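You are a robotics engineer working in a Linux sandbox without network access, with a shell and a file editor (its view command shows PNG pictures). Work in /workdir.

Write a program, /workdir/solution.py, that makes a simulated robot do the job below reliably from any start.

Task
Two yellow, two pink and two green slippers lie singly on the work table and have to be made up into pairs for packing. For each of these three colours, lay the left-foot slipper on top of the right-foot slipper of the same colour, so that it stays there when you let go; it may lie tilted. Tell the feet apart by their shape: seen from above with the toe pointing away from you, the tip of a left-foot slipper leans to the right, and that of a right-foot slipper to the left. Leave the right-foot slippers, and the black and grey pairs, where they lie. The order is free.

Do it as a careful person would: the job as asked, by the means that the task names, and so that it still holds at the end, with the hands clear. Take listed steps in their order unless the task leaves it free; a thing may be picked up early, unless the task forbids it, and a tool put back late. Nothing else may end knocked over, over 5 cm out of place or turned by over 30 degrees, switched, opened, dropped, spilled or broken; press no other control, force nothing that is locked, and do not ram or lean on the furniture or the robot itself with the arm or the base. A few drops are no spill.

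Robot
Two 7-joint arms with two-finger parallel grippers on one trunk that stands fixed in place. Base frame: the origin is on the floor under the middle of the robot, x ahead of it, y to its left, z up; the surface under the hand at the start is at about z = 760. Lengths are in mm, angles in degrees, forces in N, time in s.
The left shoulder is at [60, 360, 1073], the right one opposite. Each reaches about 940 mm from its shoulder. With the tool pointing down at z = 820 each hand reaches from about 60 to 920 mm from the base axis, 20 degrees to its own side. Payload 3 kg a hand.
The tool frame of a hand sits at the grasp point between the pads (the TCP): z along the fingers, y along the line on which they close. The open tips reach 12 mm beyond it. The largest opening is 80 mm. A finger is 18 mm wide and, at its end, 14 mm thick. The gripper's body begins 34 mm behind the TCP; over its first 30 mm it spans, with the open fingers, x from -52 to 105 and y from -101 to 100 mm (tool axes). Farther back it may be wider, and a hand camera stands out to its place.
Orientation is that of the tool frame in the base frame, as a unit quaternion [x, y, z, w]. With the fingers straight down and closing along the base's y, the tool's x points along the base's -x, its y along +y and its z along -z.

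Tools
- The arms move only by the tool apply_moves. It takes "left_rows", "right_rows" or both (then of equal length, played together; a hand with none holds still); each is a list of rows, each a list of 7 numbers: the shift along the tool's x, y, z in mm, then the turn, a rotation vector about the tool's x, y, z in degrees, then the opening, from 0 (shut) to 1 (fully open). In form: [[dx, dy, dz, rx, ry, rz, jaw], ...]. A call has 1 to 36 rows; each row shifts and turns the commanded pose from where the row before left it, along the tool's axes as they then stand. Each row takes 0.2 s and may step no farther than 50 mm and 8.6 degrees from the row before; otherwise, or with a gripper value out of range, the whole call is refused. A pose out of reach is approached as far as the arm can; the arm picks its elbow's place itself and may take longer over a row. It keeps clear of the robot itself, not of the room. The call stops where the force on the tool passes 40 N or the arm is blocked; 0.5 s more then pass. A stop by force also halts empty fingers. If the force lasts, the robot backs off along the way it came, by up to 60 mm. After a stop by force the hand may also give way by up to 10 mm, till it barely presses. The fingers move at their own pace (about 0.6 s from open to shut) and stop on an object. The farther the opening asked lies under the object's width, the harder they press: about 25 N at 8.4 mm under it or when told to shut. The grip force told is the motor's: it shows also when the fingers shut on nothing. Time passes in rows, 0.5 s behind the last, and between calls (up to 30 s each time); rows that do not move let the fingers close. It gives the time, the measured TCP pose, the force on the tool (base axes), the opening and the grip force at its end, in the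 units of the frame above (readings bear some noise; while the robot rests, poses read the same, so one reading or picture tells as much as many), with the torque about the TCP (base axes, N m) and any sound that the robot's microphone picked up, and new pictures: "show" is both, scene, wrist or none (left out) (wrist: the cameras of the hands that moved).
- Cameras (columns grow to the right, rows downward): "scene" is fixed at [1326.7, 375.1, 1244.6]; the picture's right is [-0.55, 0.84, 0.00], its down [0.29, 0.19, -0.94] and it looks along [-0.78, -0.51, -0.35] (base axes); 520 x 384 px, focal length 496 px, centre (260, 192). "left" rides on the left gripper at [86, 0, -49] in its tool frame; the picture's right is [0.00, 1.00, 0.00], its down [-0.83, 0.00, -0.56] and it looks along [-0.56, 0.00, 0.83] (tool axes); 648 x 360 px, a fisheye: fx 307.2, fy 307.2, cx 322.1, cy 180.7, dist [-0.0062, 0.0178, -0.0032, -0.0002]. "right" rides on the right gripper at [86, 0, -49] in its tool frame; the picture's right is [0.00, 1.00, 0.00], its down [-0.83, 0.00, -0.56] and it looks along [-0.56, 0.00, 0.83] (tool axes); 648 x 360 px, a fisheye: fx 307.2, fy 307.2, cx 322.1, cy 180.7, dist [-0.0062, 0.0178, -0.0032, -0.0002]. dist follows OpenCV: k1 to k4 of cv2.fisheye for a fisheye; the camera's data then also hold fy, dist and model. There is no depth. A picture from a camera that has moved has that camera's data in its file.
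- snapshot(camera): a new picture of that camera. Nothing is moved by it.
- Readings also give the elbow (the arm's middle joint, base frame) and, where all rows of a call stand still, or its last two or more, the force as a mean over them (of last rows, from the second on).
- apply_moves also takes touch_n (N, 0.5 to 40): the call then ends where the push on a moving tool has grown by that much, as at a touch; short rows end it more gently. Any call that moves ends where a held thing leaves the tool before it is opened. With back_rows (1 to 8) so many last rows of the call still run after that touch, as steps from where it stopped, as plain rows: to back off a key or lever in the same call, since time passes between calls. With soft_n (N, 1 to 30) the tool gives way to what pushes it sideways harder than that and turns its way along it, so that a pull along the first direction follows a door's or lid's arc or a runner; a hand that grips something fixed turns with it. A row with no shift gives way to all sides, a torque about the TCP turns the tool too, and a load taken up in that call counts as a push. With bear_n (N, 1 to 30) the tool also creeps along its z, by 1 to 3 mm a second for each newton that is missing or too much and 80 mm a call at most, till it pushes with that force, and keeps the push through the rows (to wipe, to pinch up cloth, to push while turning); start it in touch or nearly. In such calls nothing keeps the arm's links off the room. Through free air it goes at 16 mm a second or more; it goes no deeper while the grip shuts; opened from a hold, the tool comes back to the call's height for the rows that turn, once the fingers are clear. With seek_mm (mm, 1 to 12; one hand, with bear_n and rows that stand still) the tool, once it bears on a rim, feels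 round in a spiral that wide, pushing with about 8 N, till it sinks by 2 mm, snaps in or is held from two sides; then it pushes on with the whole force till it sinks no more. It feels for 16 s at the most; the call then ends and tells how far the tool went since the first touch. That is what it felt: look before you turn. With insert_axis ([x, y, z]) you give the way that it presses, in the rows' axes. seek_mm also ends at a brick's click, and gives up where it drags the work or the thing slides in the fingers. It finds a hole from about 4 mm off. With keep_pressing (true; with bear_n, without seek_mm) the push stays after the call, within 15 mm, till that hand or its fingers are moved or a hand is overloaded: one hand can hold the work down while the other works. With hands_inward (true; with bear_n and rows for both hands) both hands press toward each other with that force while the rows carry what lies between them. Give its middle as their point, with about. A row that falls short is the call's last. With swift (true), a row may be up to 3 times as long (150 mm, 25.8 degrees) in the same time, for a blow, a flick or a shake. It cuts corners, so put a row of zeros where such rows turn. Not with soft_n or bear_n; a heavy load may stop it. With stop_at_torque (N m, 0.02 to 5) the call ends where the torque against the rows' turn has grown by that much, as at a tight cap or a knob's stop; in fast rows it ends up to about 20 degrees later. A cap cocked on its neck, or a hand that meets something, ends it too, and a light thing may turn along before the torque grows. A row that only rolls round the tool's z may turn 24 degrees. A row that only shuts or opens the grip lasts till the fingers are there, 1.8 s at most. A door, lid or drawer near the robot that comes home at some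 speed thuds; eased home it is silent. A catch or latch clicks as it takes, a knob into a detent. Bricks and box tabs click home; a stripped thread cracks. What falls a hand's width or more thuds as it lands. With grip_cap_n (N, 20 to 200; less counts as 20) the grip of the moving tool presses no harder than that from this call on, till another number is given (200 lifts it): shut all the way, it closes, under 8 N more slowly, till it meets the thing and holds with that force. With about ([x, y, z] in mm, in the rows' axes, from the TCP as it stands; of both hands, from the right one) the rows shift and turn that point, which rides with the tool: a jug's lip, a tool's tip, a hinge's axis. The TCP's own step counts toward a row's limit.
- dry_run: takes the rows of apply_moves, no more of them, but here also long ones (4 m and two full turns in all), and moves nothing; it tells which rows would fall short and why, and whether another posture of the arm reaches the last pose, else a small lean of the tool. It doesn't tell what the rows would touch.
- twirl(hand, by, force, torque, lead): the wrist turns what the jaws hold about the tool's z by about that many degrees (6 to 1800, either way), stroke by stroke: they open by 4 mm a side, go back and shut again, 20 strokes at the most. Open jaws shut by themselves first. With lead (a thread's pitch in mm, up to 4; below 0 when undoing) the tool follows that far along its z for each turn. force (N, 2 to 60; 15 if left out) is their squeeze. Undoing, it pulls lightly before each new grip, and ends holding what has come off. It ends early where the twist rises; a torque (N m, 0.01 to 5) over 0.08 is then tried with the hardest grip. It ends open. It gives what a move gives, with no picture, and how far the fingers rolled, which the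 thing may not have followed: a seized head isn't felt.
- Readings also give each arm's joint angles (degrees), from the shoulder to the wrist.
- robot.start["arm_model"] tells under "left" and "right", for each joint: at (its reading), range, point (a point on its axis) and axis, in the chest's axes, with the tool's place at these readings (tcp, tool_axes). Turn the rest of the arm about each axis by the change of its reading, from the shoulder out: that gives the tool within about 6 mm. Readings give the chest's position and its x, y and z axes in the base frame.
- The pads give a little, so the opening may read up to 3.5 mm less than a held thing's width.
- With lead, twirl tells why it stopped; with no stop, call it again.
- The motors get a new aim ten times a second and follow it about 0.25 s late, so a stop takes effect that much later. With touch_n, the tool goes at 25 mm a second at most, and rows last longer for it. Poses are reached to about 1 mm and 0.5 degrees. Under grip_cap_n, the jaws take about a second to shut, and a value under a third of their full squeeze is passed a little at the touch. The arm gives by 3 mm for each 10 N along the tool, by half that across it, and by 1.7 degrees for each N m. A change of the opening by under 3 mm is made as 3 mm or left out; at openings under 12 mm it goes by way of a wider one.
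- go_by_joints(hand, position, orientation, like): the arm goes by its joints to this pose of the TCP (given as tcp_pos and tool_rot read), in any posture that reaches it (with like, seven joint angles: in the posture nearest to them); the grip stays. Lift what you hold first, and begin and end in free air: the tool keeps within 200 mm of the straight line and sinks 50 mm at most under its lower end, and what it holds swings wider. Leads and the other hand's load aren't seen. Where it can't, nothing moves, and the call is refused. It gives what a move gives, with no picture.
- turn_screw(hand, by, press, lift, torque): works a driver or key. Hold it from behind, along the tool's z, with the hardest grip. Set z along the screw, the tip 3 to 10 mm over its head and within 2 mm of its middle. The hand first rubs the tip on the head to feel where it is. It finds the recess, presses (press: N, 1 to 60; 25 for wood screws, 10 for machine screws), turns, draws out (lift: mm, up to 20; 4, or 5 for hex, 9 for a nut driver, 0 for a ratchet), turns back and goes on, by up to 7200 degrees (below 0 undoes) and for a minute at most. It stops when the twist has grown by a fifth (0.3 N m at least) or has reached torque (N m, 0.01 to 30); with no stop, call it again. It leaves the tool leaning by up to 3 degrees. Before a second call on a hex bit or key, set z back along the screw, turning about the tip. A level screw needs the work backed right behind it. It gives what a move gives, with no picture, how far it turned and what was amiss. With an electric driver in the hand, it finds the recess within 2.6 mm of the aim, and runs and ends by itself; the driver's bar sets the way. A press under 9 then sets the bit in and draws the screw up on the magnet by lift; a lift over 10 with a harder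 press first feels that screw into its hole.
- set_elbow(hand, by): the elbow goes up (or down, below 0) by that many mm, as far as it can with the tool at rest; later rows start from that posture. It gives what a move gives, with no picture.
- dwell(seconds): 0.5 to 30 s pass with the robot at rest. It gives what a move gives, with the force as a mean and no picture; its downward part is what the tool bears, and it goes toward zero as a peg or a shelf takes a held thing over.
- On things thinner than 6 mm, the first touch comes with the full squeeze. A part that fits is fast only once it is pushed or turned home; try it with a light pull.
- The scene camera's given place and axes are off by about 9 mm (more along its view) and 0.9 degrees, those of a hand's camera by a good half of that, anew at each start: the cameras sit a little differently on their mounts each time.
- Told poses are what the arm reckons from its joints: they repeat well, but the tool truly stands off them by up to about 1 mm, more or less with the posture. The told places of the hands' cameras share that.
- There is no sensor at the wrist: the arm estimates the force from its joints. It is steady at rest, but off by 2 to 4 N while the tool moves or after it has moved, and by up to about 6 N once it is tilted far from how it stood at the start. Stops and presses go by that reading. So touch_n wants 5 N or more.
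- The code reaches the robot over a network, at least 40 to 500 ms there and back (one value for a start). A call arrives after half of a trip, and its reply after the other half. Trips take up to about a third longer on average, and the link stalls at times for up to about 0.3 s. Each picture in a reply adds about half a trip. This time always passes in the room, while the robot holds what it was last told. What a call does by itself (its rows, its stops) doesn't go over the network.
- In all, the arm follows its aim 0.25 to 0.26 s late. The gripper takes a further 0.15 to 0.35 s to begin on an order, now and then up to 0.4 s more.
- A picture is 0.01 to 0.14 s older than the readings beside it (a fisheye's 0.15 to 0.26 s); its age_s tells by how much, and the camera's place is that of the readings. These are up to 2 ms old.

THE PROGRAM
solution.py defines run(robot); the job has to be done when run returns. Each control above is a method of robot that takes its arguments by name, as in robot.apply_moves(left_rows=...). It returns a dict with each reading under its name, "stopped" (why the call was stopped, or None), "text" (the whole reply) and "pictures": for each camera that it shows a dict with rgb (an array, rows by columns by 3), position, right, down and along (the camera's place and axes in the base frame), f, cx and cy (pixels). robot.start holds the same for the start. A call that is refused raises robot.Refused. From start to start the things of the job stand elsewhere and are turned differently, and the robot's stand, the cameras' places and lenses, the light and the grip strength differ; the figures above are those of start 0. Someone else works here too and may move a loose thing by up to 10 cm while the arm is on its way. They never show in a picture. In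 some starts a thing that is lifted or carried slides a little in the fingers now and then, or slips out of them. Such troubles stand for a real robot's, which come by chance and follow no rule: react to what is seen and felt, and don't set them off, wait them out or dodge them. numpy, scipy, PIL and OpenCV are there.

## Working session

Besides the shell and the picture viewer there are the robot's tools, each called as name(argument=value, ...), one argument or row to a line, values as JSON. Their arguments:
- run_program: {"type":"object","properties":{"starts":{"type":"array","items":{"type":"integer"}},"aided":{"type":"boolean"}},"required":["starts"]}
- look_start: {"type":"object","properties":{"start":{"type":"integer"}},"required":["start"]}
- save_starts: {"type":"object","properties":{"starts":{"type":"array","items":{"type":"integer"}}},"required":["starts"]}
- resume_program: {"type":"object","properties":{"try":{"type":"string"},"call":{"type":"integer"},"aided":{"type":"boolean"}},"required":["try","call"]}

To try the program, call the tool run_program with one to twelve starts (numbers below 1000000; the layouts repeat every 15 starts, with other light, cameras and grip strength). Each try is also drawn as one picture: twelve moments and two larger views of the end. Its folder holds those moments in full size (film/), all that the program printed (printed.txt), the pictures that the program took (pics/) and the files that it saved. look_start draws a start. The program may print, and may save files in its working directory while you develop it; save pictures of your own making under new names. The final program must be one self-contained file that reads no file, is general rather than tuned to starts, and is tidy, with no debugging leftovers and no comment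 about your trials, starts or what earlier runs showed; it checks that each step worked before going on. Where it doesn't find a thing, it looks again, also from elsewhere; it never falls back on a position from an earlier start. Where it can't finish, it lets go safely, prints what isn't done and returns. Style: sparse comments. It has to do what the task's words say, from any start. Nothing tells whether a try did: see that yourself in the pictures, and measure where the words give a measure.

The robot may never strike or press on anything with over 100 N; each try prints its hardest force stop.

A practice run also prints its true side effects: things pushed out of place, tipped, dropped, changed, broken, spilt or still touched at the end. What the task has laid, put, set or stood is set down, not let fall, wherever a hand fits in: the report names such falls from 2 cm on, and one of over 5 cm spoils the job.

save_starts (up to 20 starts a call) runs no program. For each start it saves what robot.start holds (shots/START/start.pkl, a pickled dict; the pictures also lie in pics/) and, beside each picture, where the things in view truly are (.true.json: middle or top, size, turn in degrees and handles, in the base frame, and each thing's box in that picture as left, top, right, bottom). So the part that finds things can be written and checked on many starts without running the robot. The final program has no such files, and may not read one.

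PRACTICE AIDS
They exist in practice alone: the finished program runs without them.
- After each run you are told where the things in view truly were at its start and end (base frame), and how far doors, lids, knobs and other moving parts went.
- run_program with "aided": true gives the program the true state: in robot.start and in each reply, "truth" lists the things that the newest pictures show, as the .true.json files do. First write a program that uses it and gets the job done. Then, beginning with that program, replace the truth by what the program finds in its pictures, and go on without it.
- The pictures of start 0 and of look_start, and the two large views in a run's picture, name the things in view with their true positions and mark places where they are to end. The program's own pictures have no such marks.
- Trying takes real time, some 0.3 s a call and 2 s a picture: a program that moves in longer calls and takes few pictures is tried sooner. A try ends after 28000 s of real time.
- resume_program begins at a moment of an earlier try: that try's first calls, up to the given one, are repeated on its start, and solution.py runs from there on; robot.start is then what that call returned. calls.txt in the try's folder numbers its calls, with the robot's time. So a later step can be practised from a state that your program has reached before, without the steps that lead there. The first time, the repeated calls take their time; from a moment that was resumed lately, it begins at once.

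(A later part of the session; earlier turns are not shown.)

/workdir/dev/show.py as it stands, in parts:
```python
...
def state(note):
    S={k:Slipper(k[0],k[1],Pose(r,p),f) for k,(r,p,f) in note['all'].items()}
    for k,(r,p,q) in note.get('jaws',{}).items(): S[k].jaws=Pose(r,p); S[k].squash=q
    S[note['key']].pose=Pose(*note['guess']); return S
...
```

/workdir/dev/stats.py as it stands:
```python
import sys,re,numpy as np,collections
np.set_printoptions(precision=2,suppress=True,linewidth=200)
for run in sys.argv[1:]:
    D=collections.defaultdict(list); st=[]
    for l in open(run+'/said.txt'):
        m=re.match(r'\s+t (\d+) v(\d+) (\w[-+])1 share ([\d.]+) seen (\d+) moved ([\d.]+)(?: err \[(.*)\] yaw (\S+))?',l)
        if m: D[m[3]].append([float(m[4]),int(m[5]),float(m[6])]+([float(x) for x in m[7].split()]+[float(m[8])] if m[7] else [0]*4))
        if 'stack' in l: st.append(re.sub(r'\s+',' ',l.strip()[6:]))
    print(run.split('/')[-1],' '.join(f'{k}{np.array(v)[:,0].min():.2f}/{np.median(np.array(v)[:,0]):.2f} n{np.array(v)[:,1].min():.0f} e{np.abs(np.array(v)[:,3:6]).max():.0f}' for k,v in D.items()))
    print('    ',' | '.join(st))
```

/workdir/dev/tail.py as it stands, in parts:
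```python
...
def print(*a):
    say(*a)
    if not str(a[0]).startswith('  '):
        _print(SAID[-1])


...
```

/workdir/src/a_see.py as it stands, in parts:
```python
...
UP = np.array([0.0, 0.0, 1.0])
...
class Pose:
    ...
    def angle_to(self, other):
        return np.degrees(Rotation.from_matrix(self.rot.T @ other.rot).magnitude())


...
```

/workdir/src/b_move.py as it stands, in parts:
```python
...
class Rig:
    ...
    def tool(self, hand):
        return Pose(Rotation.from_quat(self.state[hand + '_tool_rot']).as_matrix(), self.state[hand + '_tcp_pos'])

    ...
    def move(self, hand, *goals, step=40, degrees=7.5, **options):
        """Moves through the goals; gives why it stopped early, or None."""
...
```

run_program(
  starts=[55,56,57,58,59,60,61,62,63,64],
  aided=true,
)

```text
start 55: the program ran to its end; ended at 245 s after 168 calls; force stops 0; side effects: none; picture: runs/016_start55/film.png
truly, at the start (base frame, mm): yellow left-foot slipper middle [490.0, -83.0, 798.0], turned -84.0 degrees; yellow right-foot slipper middle [488.0, -250.0, 798.0], turned 98.0 degrees; pink left-foot slipper middle [408.0, 165.0, 796.0], turned -87.0 degrees; pink right-foot slipper middle [415.0, 39.0, 796.0], turned -87.0 degrees; green left-foot slipper middle [757.0, 25.0, 800.0], turned -87.0 degrees; green right-foot slipper middle [801.0, -102.0, 800.0], turned -89.0 degrees; black right-foot slipper middle [633.0, 256.0, 801.0], turned -171.0 degrees; black left-foot slipper middle [615.0, 367.0, 832.0], turned 9.0 degrees; grey right-foot slipper middle [776.0, 246.0, 800.0], turned -180.0 degrees; grey left-foot slipper middle [775.0, 354.0, 829.0], turned 0.0 degrees; loop tie middle [496.0, -387.0, 782.0]; loop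 tie middle [496.0, -388.0, 783.0]; loop tie middle [497.0, -381.0, 778.0]; loop tie middle [494.0, -376.0, 776.0]; loop tie middle [492.0, -393.0, 783.0]; loop tie middle [491.0, -398.0, 783.0]
truly, at the end (base frame, mm): yellow left-foot slipper middle [499.0, -248.0, 867.0], turned -81.0 degrees; yellow right-foot slipper middle [488.0, -250.0, 798.0], turned 98.0 degrees; pink left-foot slipper middle [394.0, 40.0, 857.0], turned -86.0 degrees; pink right-foot slipper middle [417.0, 41.0, 796.0], turned -87.0 degrees; green left-foot slipper middle [779.0, -93.0, 870.0], turned -89.0 degrees; green right-foot slipper middle [802.0, -101.0, 800.0], turned -88.0 degrees; loop tie middle [491.0, -398.0, 783.0]; loop tie middle [492.0, -393.0, 783.0]; loop tie middle [491.0, -400.0, 783.0]; loop tie middle [491.0, -404.0, 782.0]; loop tie middle [488.0, -408.0, 782.0]; loop tie middle [496.0, -388.0, 783.0]; loop tie middle [496.0, -387.0, 782.0]; loop tie middle [497.0, -381.0, 778.0]; loop tie middle [494.0, -376.0, 776.0]; clear plastic bag middle [505.0, -411.0, 776.0]
green right -1 30 1 0
yellow right 1 30 -1 0
pink right -1 30 1 0
green pair: done
yellow pair: done
pink pair: done

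start 56: the program ran to its end; ended at 312 s after 200 calls; force stops 0; side effects: none; picture: runs/016_start56/film.png
truly, at the start (base frame, mm): yellow left-foot slipper middle [474.0, -215.0, 798.0], turned -93.0 degrees; yellow right-foot slipper middle [424.0, -314.0, 798.0], turned -97.0 degrees; pink left-foot slipper middle [432.0, 44.0, 796.0], turned -96.0 degrees; pink right-foot slipper middle [419.0, -82.0, 796.0], turned -96.0 degrees; green left-foot slipper middle [754.0, -150.0, 800.0], turned -96.0 degrees; green right-foot slipper middle [827.0, -324.0, 800.0], turned 95.0 degrees; black right-foot slipper middle [668.0, 98.0, 801.0], turned -180.0 degrees; loop tie middle [431.0, -504.0, 776.0]; loop tie middle [431.0, -516.0, 782.0]; loop tie middle [431.0, -517.0, 783.0]; loop tie middle [434.0, -509.0, 778.0]; black left-foot slipper middle [668.0, 210.0, 832.0], turned 0.0 degrees; loop tie middle [426.0, -521.0, 783.0]; loop tie middle [425.0, -525.0, 783.0]; loop tie middle [425.0, -527.0, 783.0]; loop tie middle [424.0, -531.0, 782.0]
truly, at the end (base frame, mm): yellow left-foot slipper middle [409.0, -294.0, 864.0], turned -121.0 degrees; yellow right-foot slipper middle [426.0, -316.0, 798.0], turned -97.0 degrees; pink left-foot slipper middle [400.0, -74.0, 858.0], turned -97.0 degrees; pink right-foot slipper middle [419.0, -82.0, 796.0], turned -96.0 degrees; green left-foot slipper middle [839.0, -323.0, 873.0], turned -85.0 degrees; green right-foot slipper middle [827.0, -324.0, 800.0], turned 95.0 degrees; loop tie middle [431.0, -516.0, 782.0]; loop tie middle [431.0, -517.0, 783.0]; loop tie middle [426.0, -521.0, 783.0]; loop tie middle [434.0, -509.0, 778.0]; loop tie middle [431.0, -504.0, 776.0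]; loop tie middle [425.0, -525.0, 783.0]; loop tie middle [425.0, -527.0, 783.0]; loop tie middle [424.0, -531.0, 782.0]; loop tie middle [420.0, -535.0, 782.0]; clear plastic bag middle [436.0, -540.0, 777.0]
green right -1 30 -1 0
a green slipper has been moved
green right -1 30 -1 0
yellow left 1 10 1 17
pink left -1 30 1 2
green pair: done
yellow pair: done
pink pair: done

start 57: the program ran to its end; ended at 314 s after 201 calls; force stops 0; side effects: none; picture: runs/016_start57/film.png
truly, at the start (base frame, mm): yellow left-foot slipper middle [508.0, -36.0, 798.0], turned -81.0 degrees; yellow right-foot slipper middle [499.0, -192.0, 798.0], turned -78.0 degrees; pink left-foot slipper middle [413.0, 208.0, 796.0], turned -84.0 degrees; pink right-foot slipper middle [427.0, 83.0, 796.0], turned -84.0 degrees; green left-foot slipper middle [768.0, 86.0, 800.0], turned -84.0 degrees; green right-foot slipper middle [784.0, -54.0, 800.0], turned -84.0 degrees; black right-foot slipper middle [633.0, 310.0, 801.0], turned -168.0 degrees; black left-foot slipper middle [610.0, 420.0, 832.0], turned 12.0 degrees; hang tag middle [320.0, 307.0, 766.0], turned -36.0 degrees; hang tag middle [328.0, 335.0, 773.0], turned -119.0 degrees; hang tag middle [311.0, 321.0, 774.0], turned 2.0 degrees; hang tag middle [327.0, 344.0, 772.0], turned 71.0 degrees; hang tag middle [335.0, 335.0, 765.0], turned 88.0 degrees; loop tie middle [529.0, -339.0, 782.0]; hang tag middle [313.0, 332.0, 775.0], turned -52.0 degrees; loop tie middle [529.0, -340.0, 783.0]
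truly, at the end (base frame, mm): yellow left-foot slipper middle [477.0, -193.0, 864.0], turned -79.0 degrees; yellow right-foot slipper middle [499.0, -192.0, 798.0], turned -78.0 degrees; pink left-foot slipper middle [408.0, 82.0, 858.0], turned -85.0 degrees; pink right-foot slipper middle [427.0, 83.0, 796.0], turned -84.0 degrees; green left-foot slipper middle [761.0, -51.0, 870.0], turned -85.0 degrees; green right-foot slipper middle [784.0, -54.0, 800.0], turned -84.0 degrees; loop tie middle [522.0, -360.0, 782.0]; loop tie middle [525.0, -356.0, 782.0]; loop tie middle [524.0, -350.0, 783.0]; loop tie middle [525.0, -352.0, 783.0]; loop tie middle [525.0, -346.0, 783.0]; loop tie middle [529.0, -340.0, 783.0]; loop tie middle [529.0, -339.0, 782.0]; black left-foot slipper middle [610.0, 420.0, 832.0], turned 12.0 degrees; clear plastic bag middle [539.0, -362.0, 777.0]; loop tie middle [530.0, -333.0, 778.0]
truly, parts that move: spray bottle trigger turns from 0 (shut) to 20 (open) degrees: -0 at the start, -0 to -0 on the way, -0 at the end
green right -1 30 1 0
yellow left 1 30 1 3
a yellow slipper has been moved
yellow left -1 30 1 4
pink right -1 30 1 1
green pair: done
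yellow pair: done
pink pair: done

start 58: the program ran to its end; ended at 411 s after 247 calls; force stops 0; side effects: none; picture: runs/016_start58/film.png
truly, at the start (base frame, mm): yellow left-foot slipper middle [530.0, -61.0, 798.0], turned -93.0 degrees; yellow right-foot slipper middle [416.0, -189.0, 798.0], turned -100.0 degrees; pink left-foot slipper middle [489.0, 197.0, 796.0], turned -96.0 degrees; pink right-foot slipper middle [476.0, 72.0, 796.0], turned -96.0 degrees; green left-foot slipper middle [811.0, 3.0, 800.0], turned -96.0 degrees; green right-foot slipper middle [796.0, -138.0, 800.0], turned -96.0 degrees; loop tie middle [487.0, -362.0, 782.0]; loop tie middle [487.0, -364.0, 783.0]; loop tie middle [489.0, -356.0, 778.0]; loop tie middle [487.0, -351.0, 776.0]; loop tie middle [482.0, -368.0, 783.0]; loop tie middle [480.0, -372.0, 783.0]; loop tie middle [480.0, -374.0, 783.0]; loop tie middle [479.0, -378.0, 782.0]; loop tie middle [475.0, -381.0, 782.0]; clear plastic bag middle [492.0, -387.0, 777.0]
truly, at the end (base frame, mm): yellow left-foot slipper middle [395.0, -180.0, 864.0], turned -99.0 degrees; yellow right-foot slipper middle [416.0, -189.0, 798.0], turned -100.0 degrees; pink left-foot slipper middle [455.0, 75.0, 858.0], turned -98.0 degrees; pink right-foot slipper middle [477.0, 72.0, 796.0], turned -96.0 degrees; green left-foot slipper middle [911.0, 2.0, 800.0], turned -96.0 degrees; green right-foot slipper middle [796.0, -138.0, 800.0], turned -96.0 degrees; loop tie middle [475.0, -381.0, 782.0]; loop tie middle [480.0, -372.0, 783.0]; loop tie middle [480.0, -374.0, 783.0]; loop tie middle [479.0, -378.0, 782.0]; loop tie middle [482.0, -368.0, 783.0]; loop tie middle [487.0, -364.0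, 783.0]; loop tie middle [487.0, -362.0, 782.0]; clear plastic bag middle [492.0, -387.0, 777.0]; hang tag middle [415.0, 355.0, 777.0], turned 80.0 degrees; loop tie middle [489.0, -356.0, 778.0]
green right -1 30 1 0
a green slipper has been moved
no grip on the green left-foot slipper is in reach
no grip on the green left-foot slipper is in reach
no grip on the green left-foot slipper is in reach
no grip on the green left-foot slipper is in reach
no grip on the green left-foot slipper is in reach
yellow left 1 30 1 2
pink right -1 30 1 1
green pair: NOT done
yellow pair: done
pink pair: done

start 59: the program ran to its end; ended at 275 s after 170 calls; force stops 0; side effects: none; picture: runs/016_start59/film.png
truly, at the start (base frame, mm): yellow left-foot slipper middle [524.0, -122.0, 798.0], turned -81.0 degrees; yellow right-foot slipper middle [496.0, -230.0, 798.0], turned -85.0 degrees; pink left-foot slipper middle [432.0, 122.0, 796.0], turned -84.0 degrees; pink right-foot slipper middle [445.0, -3.0, 796.0], turned -84.0 degrees; green left-foot slipper middle [786.0, -2.0, 800.0], turned -84.0 degrees; green right-foot slipper middle [881.0, -119.0, 800.0], turned 93.0 degrees; black right-foot slipper middle [653.0, 223.0, 801.0], turned -168.0 degrees; black left-foot slipper middle [630.0, 333.0, 832.0], turned 12.0 degrees; loop tie middle [544.0, -426.0, 782.0]; loop tie middle [544.0, -427.0, 783.0]; loop tie middle [540.0, -432.0, 783.0]; loop tie middle [545.0, -419.0, 778.0]; loop tie middle [541.0, -415.0, 776.0]; loop tie middle [539.0, -437.0, 783.0]; loop tie middle [539.0, -439.0, 783.0]; loop tie middle [539.0, -443.0, 782.0]
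truly, at the end (base frame, mm): yellow left-foot slipper middle [475.0, -224.0, 864.0], turned -84.0 degrees; yellow right-foot slipper middle [497.0, -230.0, 798.0], turned -85.0 degrees; pink left-foot slipper middle [424.0, 0.0, 858.0], turned -87.0 degrees; pink right-foot slipper middle [444.0, -4.0, 796.0], turned -84.0 degrees; green left-foot slipper middle [894.0, -119.0, 873.0], turned -91.0 degrees; green right-foot slipper middle [881.0, -119.0, 800.0], turned 93.0 degrees; loop tie middle [540.0, -432.0, 783.0]; loop tie middle [539.0, -437.0, 783.0]; loop tie middle [544.0, -427.0, 783.0]; loop tie middle [544.0, -426.0, 782.0]; loop tie middle [539.0, -439.0, 783.0]; loop tie middle [539.0, -443.0, 782.0]; loop tie middle [536.0, -447.0, 782.0]; loop tie middle [545.0, -419.0, 778.0]; loop tie middle [541.0, -415.0, 776.0]; clear plastic bag middle [554.0, -449.0, 777.0]
green right -1 50 -1 12
yellow left 1 30 1 14
pink right -1 30 1 1
green pair: done
yellow pair: done
pink pair: done

start 60: the program ran to its end; ended at 255 s after 170 calls; force stops 0; side effects: none; picture: runs/016_start60/film.png
truly, at the start (base frame, mm): yellow left-foot slipper middle [512.0, -94.0, 798.0], turned -86.0 degrees; yellow right-foot slipper middle [475.0, -198.0, 798.0], turned -90.0 degrees; pink left-foot slipper middle [440.0, 158.0, 796.0], turned -89.0 degrees; pink right-foot slipper middle [410.0, 42.0, 796.0], turned -86.0 degrees; green left-foot slipper middle [783.0, 3.0, 800.0], turned -89.0 degrees; green right-foot slipper middle [832.0, -167.0, 800.0], turned -94.0 degrees; loop tie middle [505.0, -398.0, 782.0]; loop tie middle [505.0, -399.0, 783.0]; loop tie middle [500.0, -404.0, 783.0]; loop tie middle [503.0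, -387.0, 776.0]; loop tie middle [506.0, -391.0, 778.0]; loop tie middle [499.0, -408.0, 783.0]; loop tie middle [499.0, -410.0, 783.0]; loop tie middle [499.0, -414.0, 782.0]; loop tie middle [496.0, -418.0, 782.0]; tie bundle middle [497.0, -406.0, 772.0]
truly, at the end (base frame, mm): yellow left-foot slipper middle [452.0, -193.0, 864.0], turned -91.0 degrees; yellow right-foot slipper middle [476.0, -200.0, 798.0], turned -90.0 degrees; pink left-foot slipper middle [392.0, 43.0, 859.0], turned -89.0 degrees; pink right-foot slipper middle [411.0, 42.0, 796.0], turned -86.0 degrees; green left-foot slipper middle [810.0, -163.0, 870.0], turned -95.0 degrees; green right-foot slipper middle [833.0, -167.0, 800.0], turned -94.0 degrees; loop tie middle [499.0, -408.0, 783.0]; loop tie middle [500.0, -404.0, 783.0]; loop tie middle [499.0, -410.0, 783.0]; loop tie middle [499.0, -414.0, 782.0]; loop tie middle [505.0, -399.0, 783.0]; loop tie middle [496.0, -418.0, 782.0]; loop tie middle [505.0, -398.0, 782.0]; loop tie middle [506.0, -391.0, 778.0]; loop tie middle [503.0, -387.0, 776.0]; clear plastic bag middle [513.0, -422.0, 777.0]
green right -1 30 1 0
yellow left 1 30 1 14
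pink right -1 30 1 12
green pair: done
yellow pair: done
pink pair: done

start 61: the program ran to its end; ended at 300 s after 168 calls; force stops 0; side effects: none; picture: runs/016_start61/film.png
truly, at the start (base frame, mm): yellow left-foot slipper middle [506.0, -48.0, 798.0], turned -82.0 degrees; yellow right-foot slipper middle [415.0, -206.0, 798.0], turned 86.0 degrees; pink left-foot slipper middle [414.0, 198.0, 796.0], turned -85.0 degrees; pink right-foot slipper middle [426.0, 72.0, 796.0], turned -85.0 degrees; green left-foot slipper middle [768.0, 71.0, 800.0], turned -85.0 degrees; green right-foot slipper middle [781.0, -70.0, 800.0], turned -85.0 degrees; black right-foot slipper middle [636.0, 297.0, 801.0], turned -169.0 degrees; loop tie middle [523.0, -351.0, 782.0]; loop tie middle [521.0, -340.0, 776.0]; loop tie middle [523.0, -352.0, 783.0]; loop tie middle [524.0, -344.0, 778.0]; loop tie middle [519.0, -357.0, 783.0]; loop tie middle [518.0, -362.0, 783.0]; loop tie middle [519.0, -364.0, 783.0]; black left-foot slipper middle [614.0, 407.0, 832.0], turned 11.0 degrees; loop tie middle [519.0, -368.0, 782.0]
truly, at the end (base frame, mm): yellow left-foot slipper middle [425.0, -207.0, 867.0], turned -93.0 degrees; yellow right-foot slipper middle [414.0, -207.0, 798.0], turned 86.0 degrees; pink left-foot slipper middle [407.0, 74.0, 859.0], turned -87.0 degrees; pink right-foot slipper middle [426.0, 72.0, 796.0], turned -85.0 degrees; green left-foot slipper middle [761.0, -69.0, 870.0], turned -86.0 degrees; green right-foot slipper middle [782.0, -70.0, 800.0], turned -85.0 degrees; loop tie middle [516.0, -372.0, 782.0]; loop tie middle [518.0, -362.0, 783.0]; loop tie middle [519.0, -364.0, 783.0]; loop tie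 middle [519.0, -368.0, 782.0]; loop tie middle [519.0, -357.0, 783.0]; loop tie middle [523.0, -352.0, 783.0]; loop tie middle [523.0, -351.0, 782.0]; clear plastic bag middle [533.0, -374.0, 777.0]; loop tie middle [524.0, -344.0, 778.0]; black left-foot slipper middle [614.0, 407.0, 832.0], turned 11.0 degrees
green right -1 30 1 0
yellow right 1 30 -1 3
pink right -1 30 1 1
green pair: done
yellow pair: done
pink pair: done

start 62: the program ran to its end; ended at 266 s after 170 calls; force stops 0; side effects: none; picture: runs/016_start62/film.png
truly, at the start (base frame, mm): yellow left-foot slipper middle [429.0, -144.0, 798.0], turned -89.0 degrees; yellow right-foot slipper middle [385.0, -277.0, 798.0], turned 85.0 degrees; pink left-foot slipper middle [369.0, 111.0, 796.0], turned -92.0 degrees; pink right-foot slipper middle [365.0, -15.0, 796.0], turned -92.0 degrees; green left-foot slipper middle [704.0, -59.0, 800.0], turned -92.0 degrees; green right-foot slipper middle [700.0, -200.0, 800.0], turned -92.0 degrees; black right-foot slipper middle [601.0, 182.0, 801.0], turned -176.0 degrees; black left-foot slipper middle [593.0, 294.0, 832.0], turned 4.0 degrees; loop tie middle [408.0, -447.0, 782.0]; loop tie middle [408.0, -448.0, 783.0]; loop tie middle [403.0, -453.0, 783.0]; loop tie middle [409.0, -440.0, 778.0]; loop tie middle [401.0, -457.0, 783.0]; loop tie middle [407.0, -436.0, 776.0]; loop tie middle [402.0, -459.0, 783.0]; grey right-foot slipper middle [743.0, 159.0, 800.0], turned 175.0 degrees
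truly, at the end (base frame, mm): yellow left-foot slipper middle [396.0, -276.0, 867.0], turned -95.0 degrees; yellow right-foot slipper middle [384.0, -278.0, 798.0], turned 85.0 degrees; pink left-foot slipper middle [346.0, -10.0, 859.0], turned -94.0 degrees; pink right-foot slipper middle [365.0, -15.0, 796.0], turned -92.0 degrees; green left-foot slipper middle [678.0, -196.0, 870.0], turned -94.0 degrees; green right-foot slipper middle [700.0, -200.0, 800.0], turned -92.0 degrees; loop tie middle [408.0, -448.0, 783.0]; loop tie middle [408.0, -447.0, 782.0]; loop tie middle [403.0, -453.0, 783.0]; loop tie middle [401.0, -457.0, 783.0]; loop tie middle [402.0, -459.0, 783.0]; loop tie middle [409.0, -440.0, 778.0]; loop tie middle [401.0, -463.0, 782.0]; loop tie middle [407.0, -436.0, 776.0]; loop tie middle [398.0, -467.0, 782.0]; clear plastic bag middle [414.0, -471.0, 777.0]
green right -1 30 1 0
yellow left 1 30 -1 4
pink right -1 30 1 3
green pair: done
yellow pair: done
pink pair: done

start 63: the program ran to its end; ended at 256 s after 169 calls; force stops 0; side effects: none; picture: runs/016_start63/film.png
truly, at the start (base frame, mm): yellow left-foot slipper middle [472.0, -188.0, 798.0], turned -88.0 degrees; yellow right-foot slipper middle [445.0, -337.0, 798.0], turned 101.0 degrees; pink left-foot slipper middle [411.0, 67.0, 796.0], turned -91.0 degrees; pink right-foot slipper middle [368.0, -60.0, 796.0], turned -89.0 degrees; green left-foot slipper middle [747.0, -102.0, 800.0], turned -91.0 degrees; green right-foot slipper middle [783.0, -270.0, 800.0], turned 108.0 degrees; black right-foot slipper middle [643.0, 138.0, 801.0], turned -175.0 degrees; grey right-foot slipper middle [784.0, 117.0, 800.0], turned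 176.0 degrees; black left-foot slipper middle [634.0, 250.0, 832.0], turned 5.0 degrees; grey left-foot slipper middle [793.0, 224.0, 829.0], turned -4.0 degrees; loop tie middle [453.0, -491.0, 782.0]; loop tie middle [453.0, -492.0, 783.0]; loop tie middle [448.0, -497.0, 783.0]; loop tie middle [451.0, -480.0, 776.0]; loop tie middle [454.0, -485.0, 778.0]; loop tie middle [446.0, -501.0, 783.0]
truly, at the end (base frame, mm): yellow left-foot slipper middle [457.0, -332.0, 866.0], turned -79.0 degrees; yellow right-foot slipper middle [445.0, -337.0, 798.0], turned 101.0 degrees; pink left-foot slipper middle [347.0, -52.0, 858.0], turned -90.0 degrees; pink right-foot slipper middle [368.0, -59.0, 796.0], turned -89.0 degrees; green left-foot slipper middle [794.0, -267.0, 873.0], turned -71.0 degrees; green right-foot slipper middle [781.0, -269.0, 800.0], turned 107.0 degrees; loop tie middle [453.0, -491.0, 782.0]; loop tie middle [453.0, -492.0, 783.0]; loop tie middle [448.0, -497.0, 783.0]; loop tie middle [454.0, -485.0, 778.0]; loop tie middle [446.0, -501.0, 783.0]; loop tie middle [451.0, -480.0, 776.0]; loop tie middle [447.0, -503.0, 783.0]; loop tie middle [446.0, -507.0, 782.0]; loop tie middle [443.0, -511.0, 782.0]; clear plastic bag middle [459.0, -515.0, 777.0]
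green right -1 30 -1 0
yellow right 1 30 -1 3
pink left -1 30 1 12
green pair: done
yellow pair: done
pink pair: done

start 64: the program ran to its end; ended at 327 s after 219 calls; force stops 0; side effects: none; picture: runs/016_start64/film.png
truly, at the start (base frame, mm): yellow left-foot slipper middle [452.0, -58.0, 798.0], turned -91.0 degrees; yellow right-foot slipper middle [406.0, -159.0, 798.0], turned -95.0 degrees; pink left-foot slipper middle [403.0, 199.0, 796.0], turned -94.0 degrees; pink right-foot slipper middle [394.0, 73.0, 796.0], turned -94.0 degrees; green left-foot slipper middle [730.0, 15.0, 800.0], turned -94.0 degrees; green right-foot slipper middle [791.0, -127.0, 800.0], turned 84.0 degrees; black right-foot slipper middle [638.0, 260.0, 801.0], turned -178.0 degrees; loop tie middle [418.0, -349.0, 776.0]; loop tie middle [421.0, -354.0, 778.0]; loop tie middle [419.0, -360.0, 782.0]; loop tie middle [419.0, -361.0, 783.0]; black left-foot slipper middle [634.0, 372.0, 832.0], turned 2.0 degrees; loop tie middle [414.0, -366.0, 783.0]; loop tie middle [412.0, -370.0, 783.0]; loop tie middle [412.0, -372.0, 783.0]; loop tie middle [411.0, -376.0, 782.0]
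truly, at the end (base frame, mm): yellow left-foot slipper middle [386.0, -150.0, 864.0], turned -96.0 degrees; yellow right-foot slipper middle [407.0, -160.0, 798.0], turned -95.0 degrees; pink left-foot slipper middle [373.0, 78.0, 858.0], turned -96.0 degrees; pink right-foot slipper middle [394.0, 73.0, 796.0], turned -94.0 degrees; green left-foot slipper middle [803.0, -130.0, 872.0], turned -99.0 degrees; green right-foot slipper middle [789.0, -126.0, 800.0], turned 83.0 degrees; loop tie middle [412.0, -370.0, 783.0]; loop tie middle [412.0, -372.0, 783.0]; loop tie middle [414.0, -366.0, 783.0]; loop tie middle [411.0, -376.0, 782.0]; loop tie middle [419.0, -361.0, 783.0]; loop tie middle [419.0, -360.0, 782.0]; loop tie middle [408.0, -380.0, 782.0]; clear plastic bag middle [424.0, -385.0, 777.0]; loop tie middle [421.0, -354.0, 778.0]; loop tie middle [418.0, -349.0, 776.0]
truly, parts that move: spray bottle trigger turns from 0 (shut) to 20 (open) degrees: -0 at the start, -0 to -0 on the way, -0 at the end
green right -1 30 -1 0
the right hand fell short of its goal
green right -1 40 -1 6
yellow left 1 30 1 14
pink right -1 30 1 1
green pair: done
yellow pair: done
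pink pair: done
```

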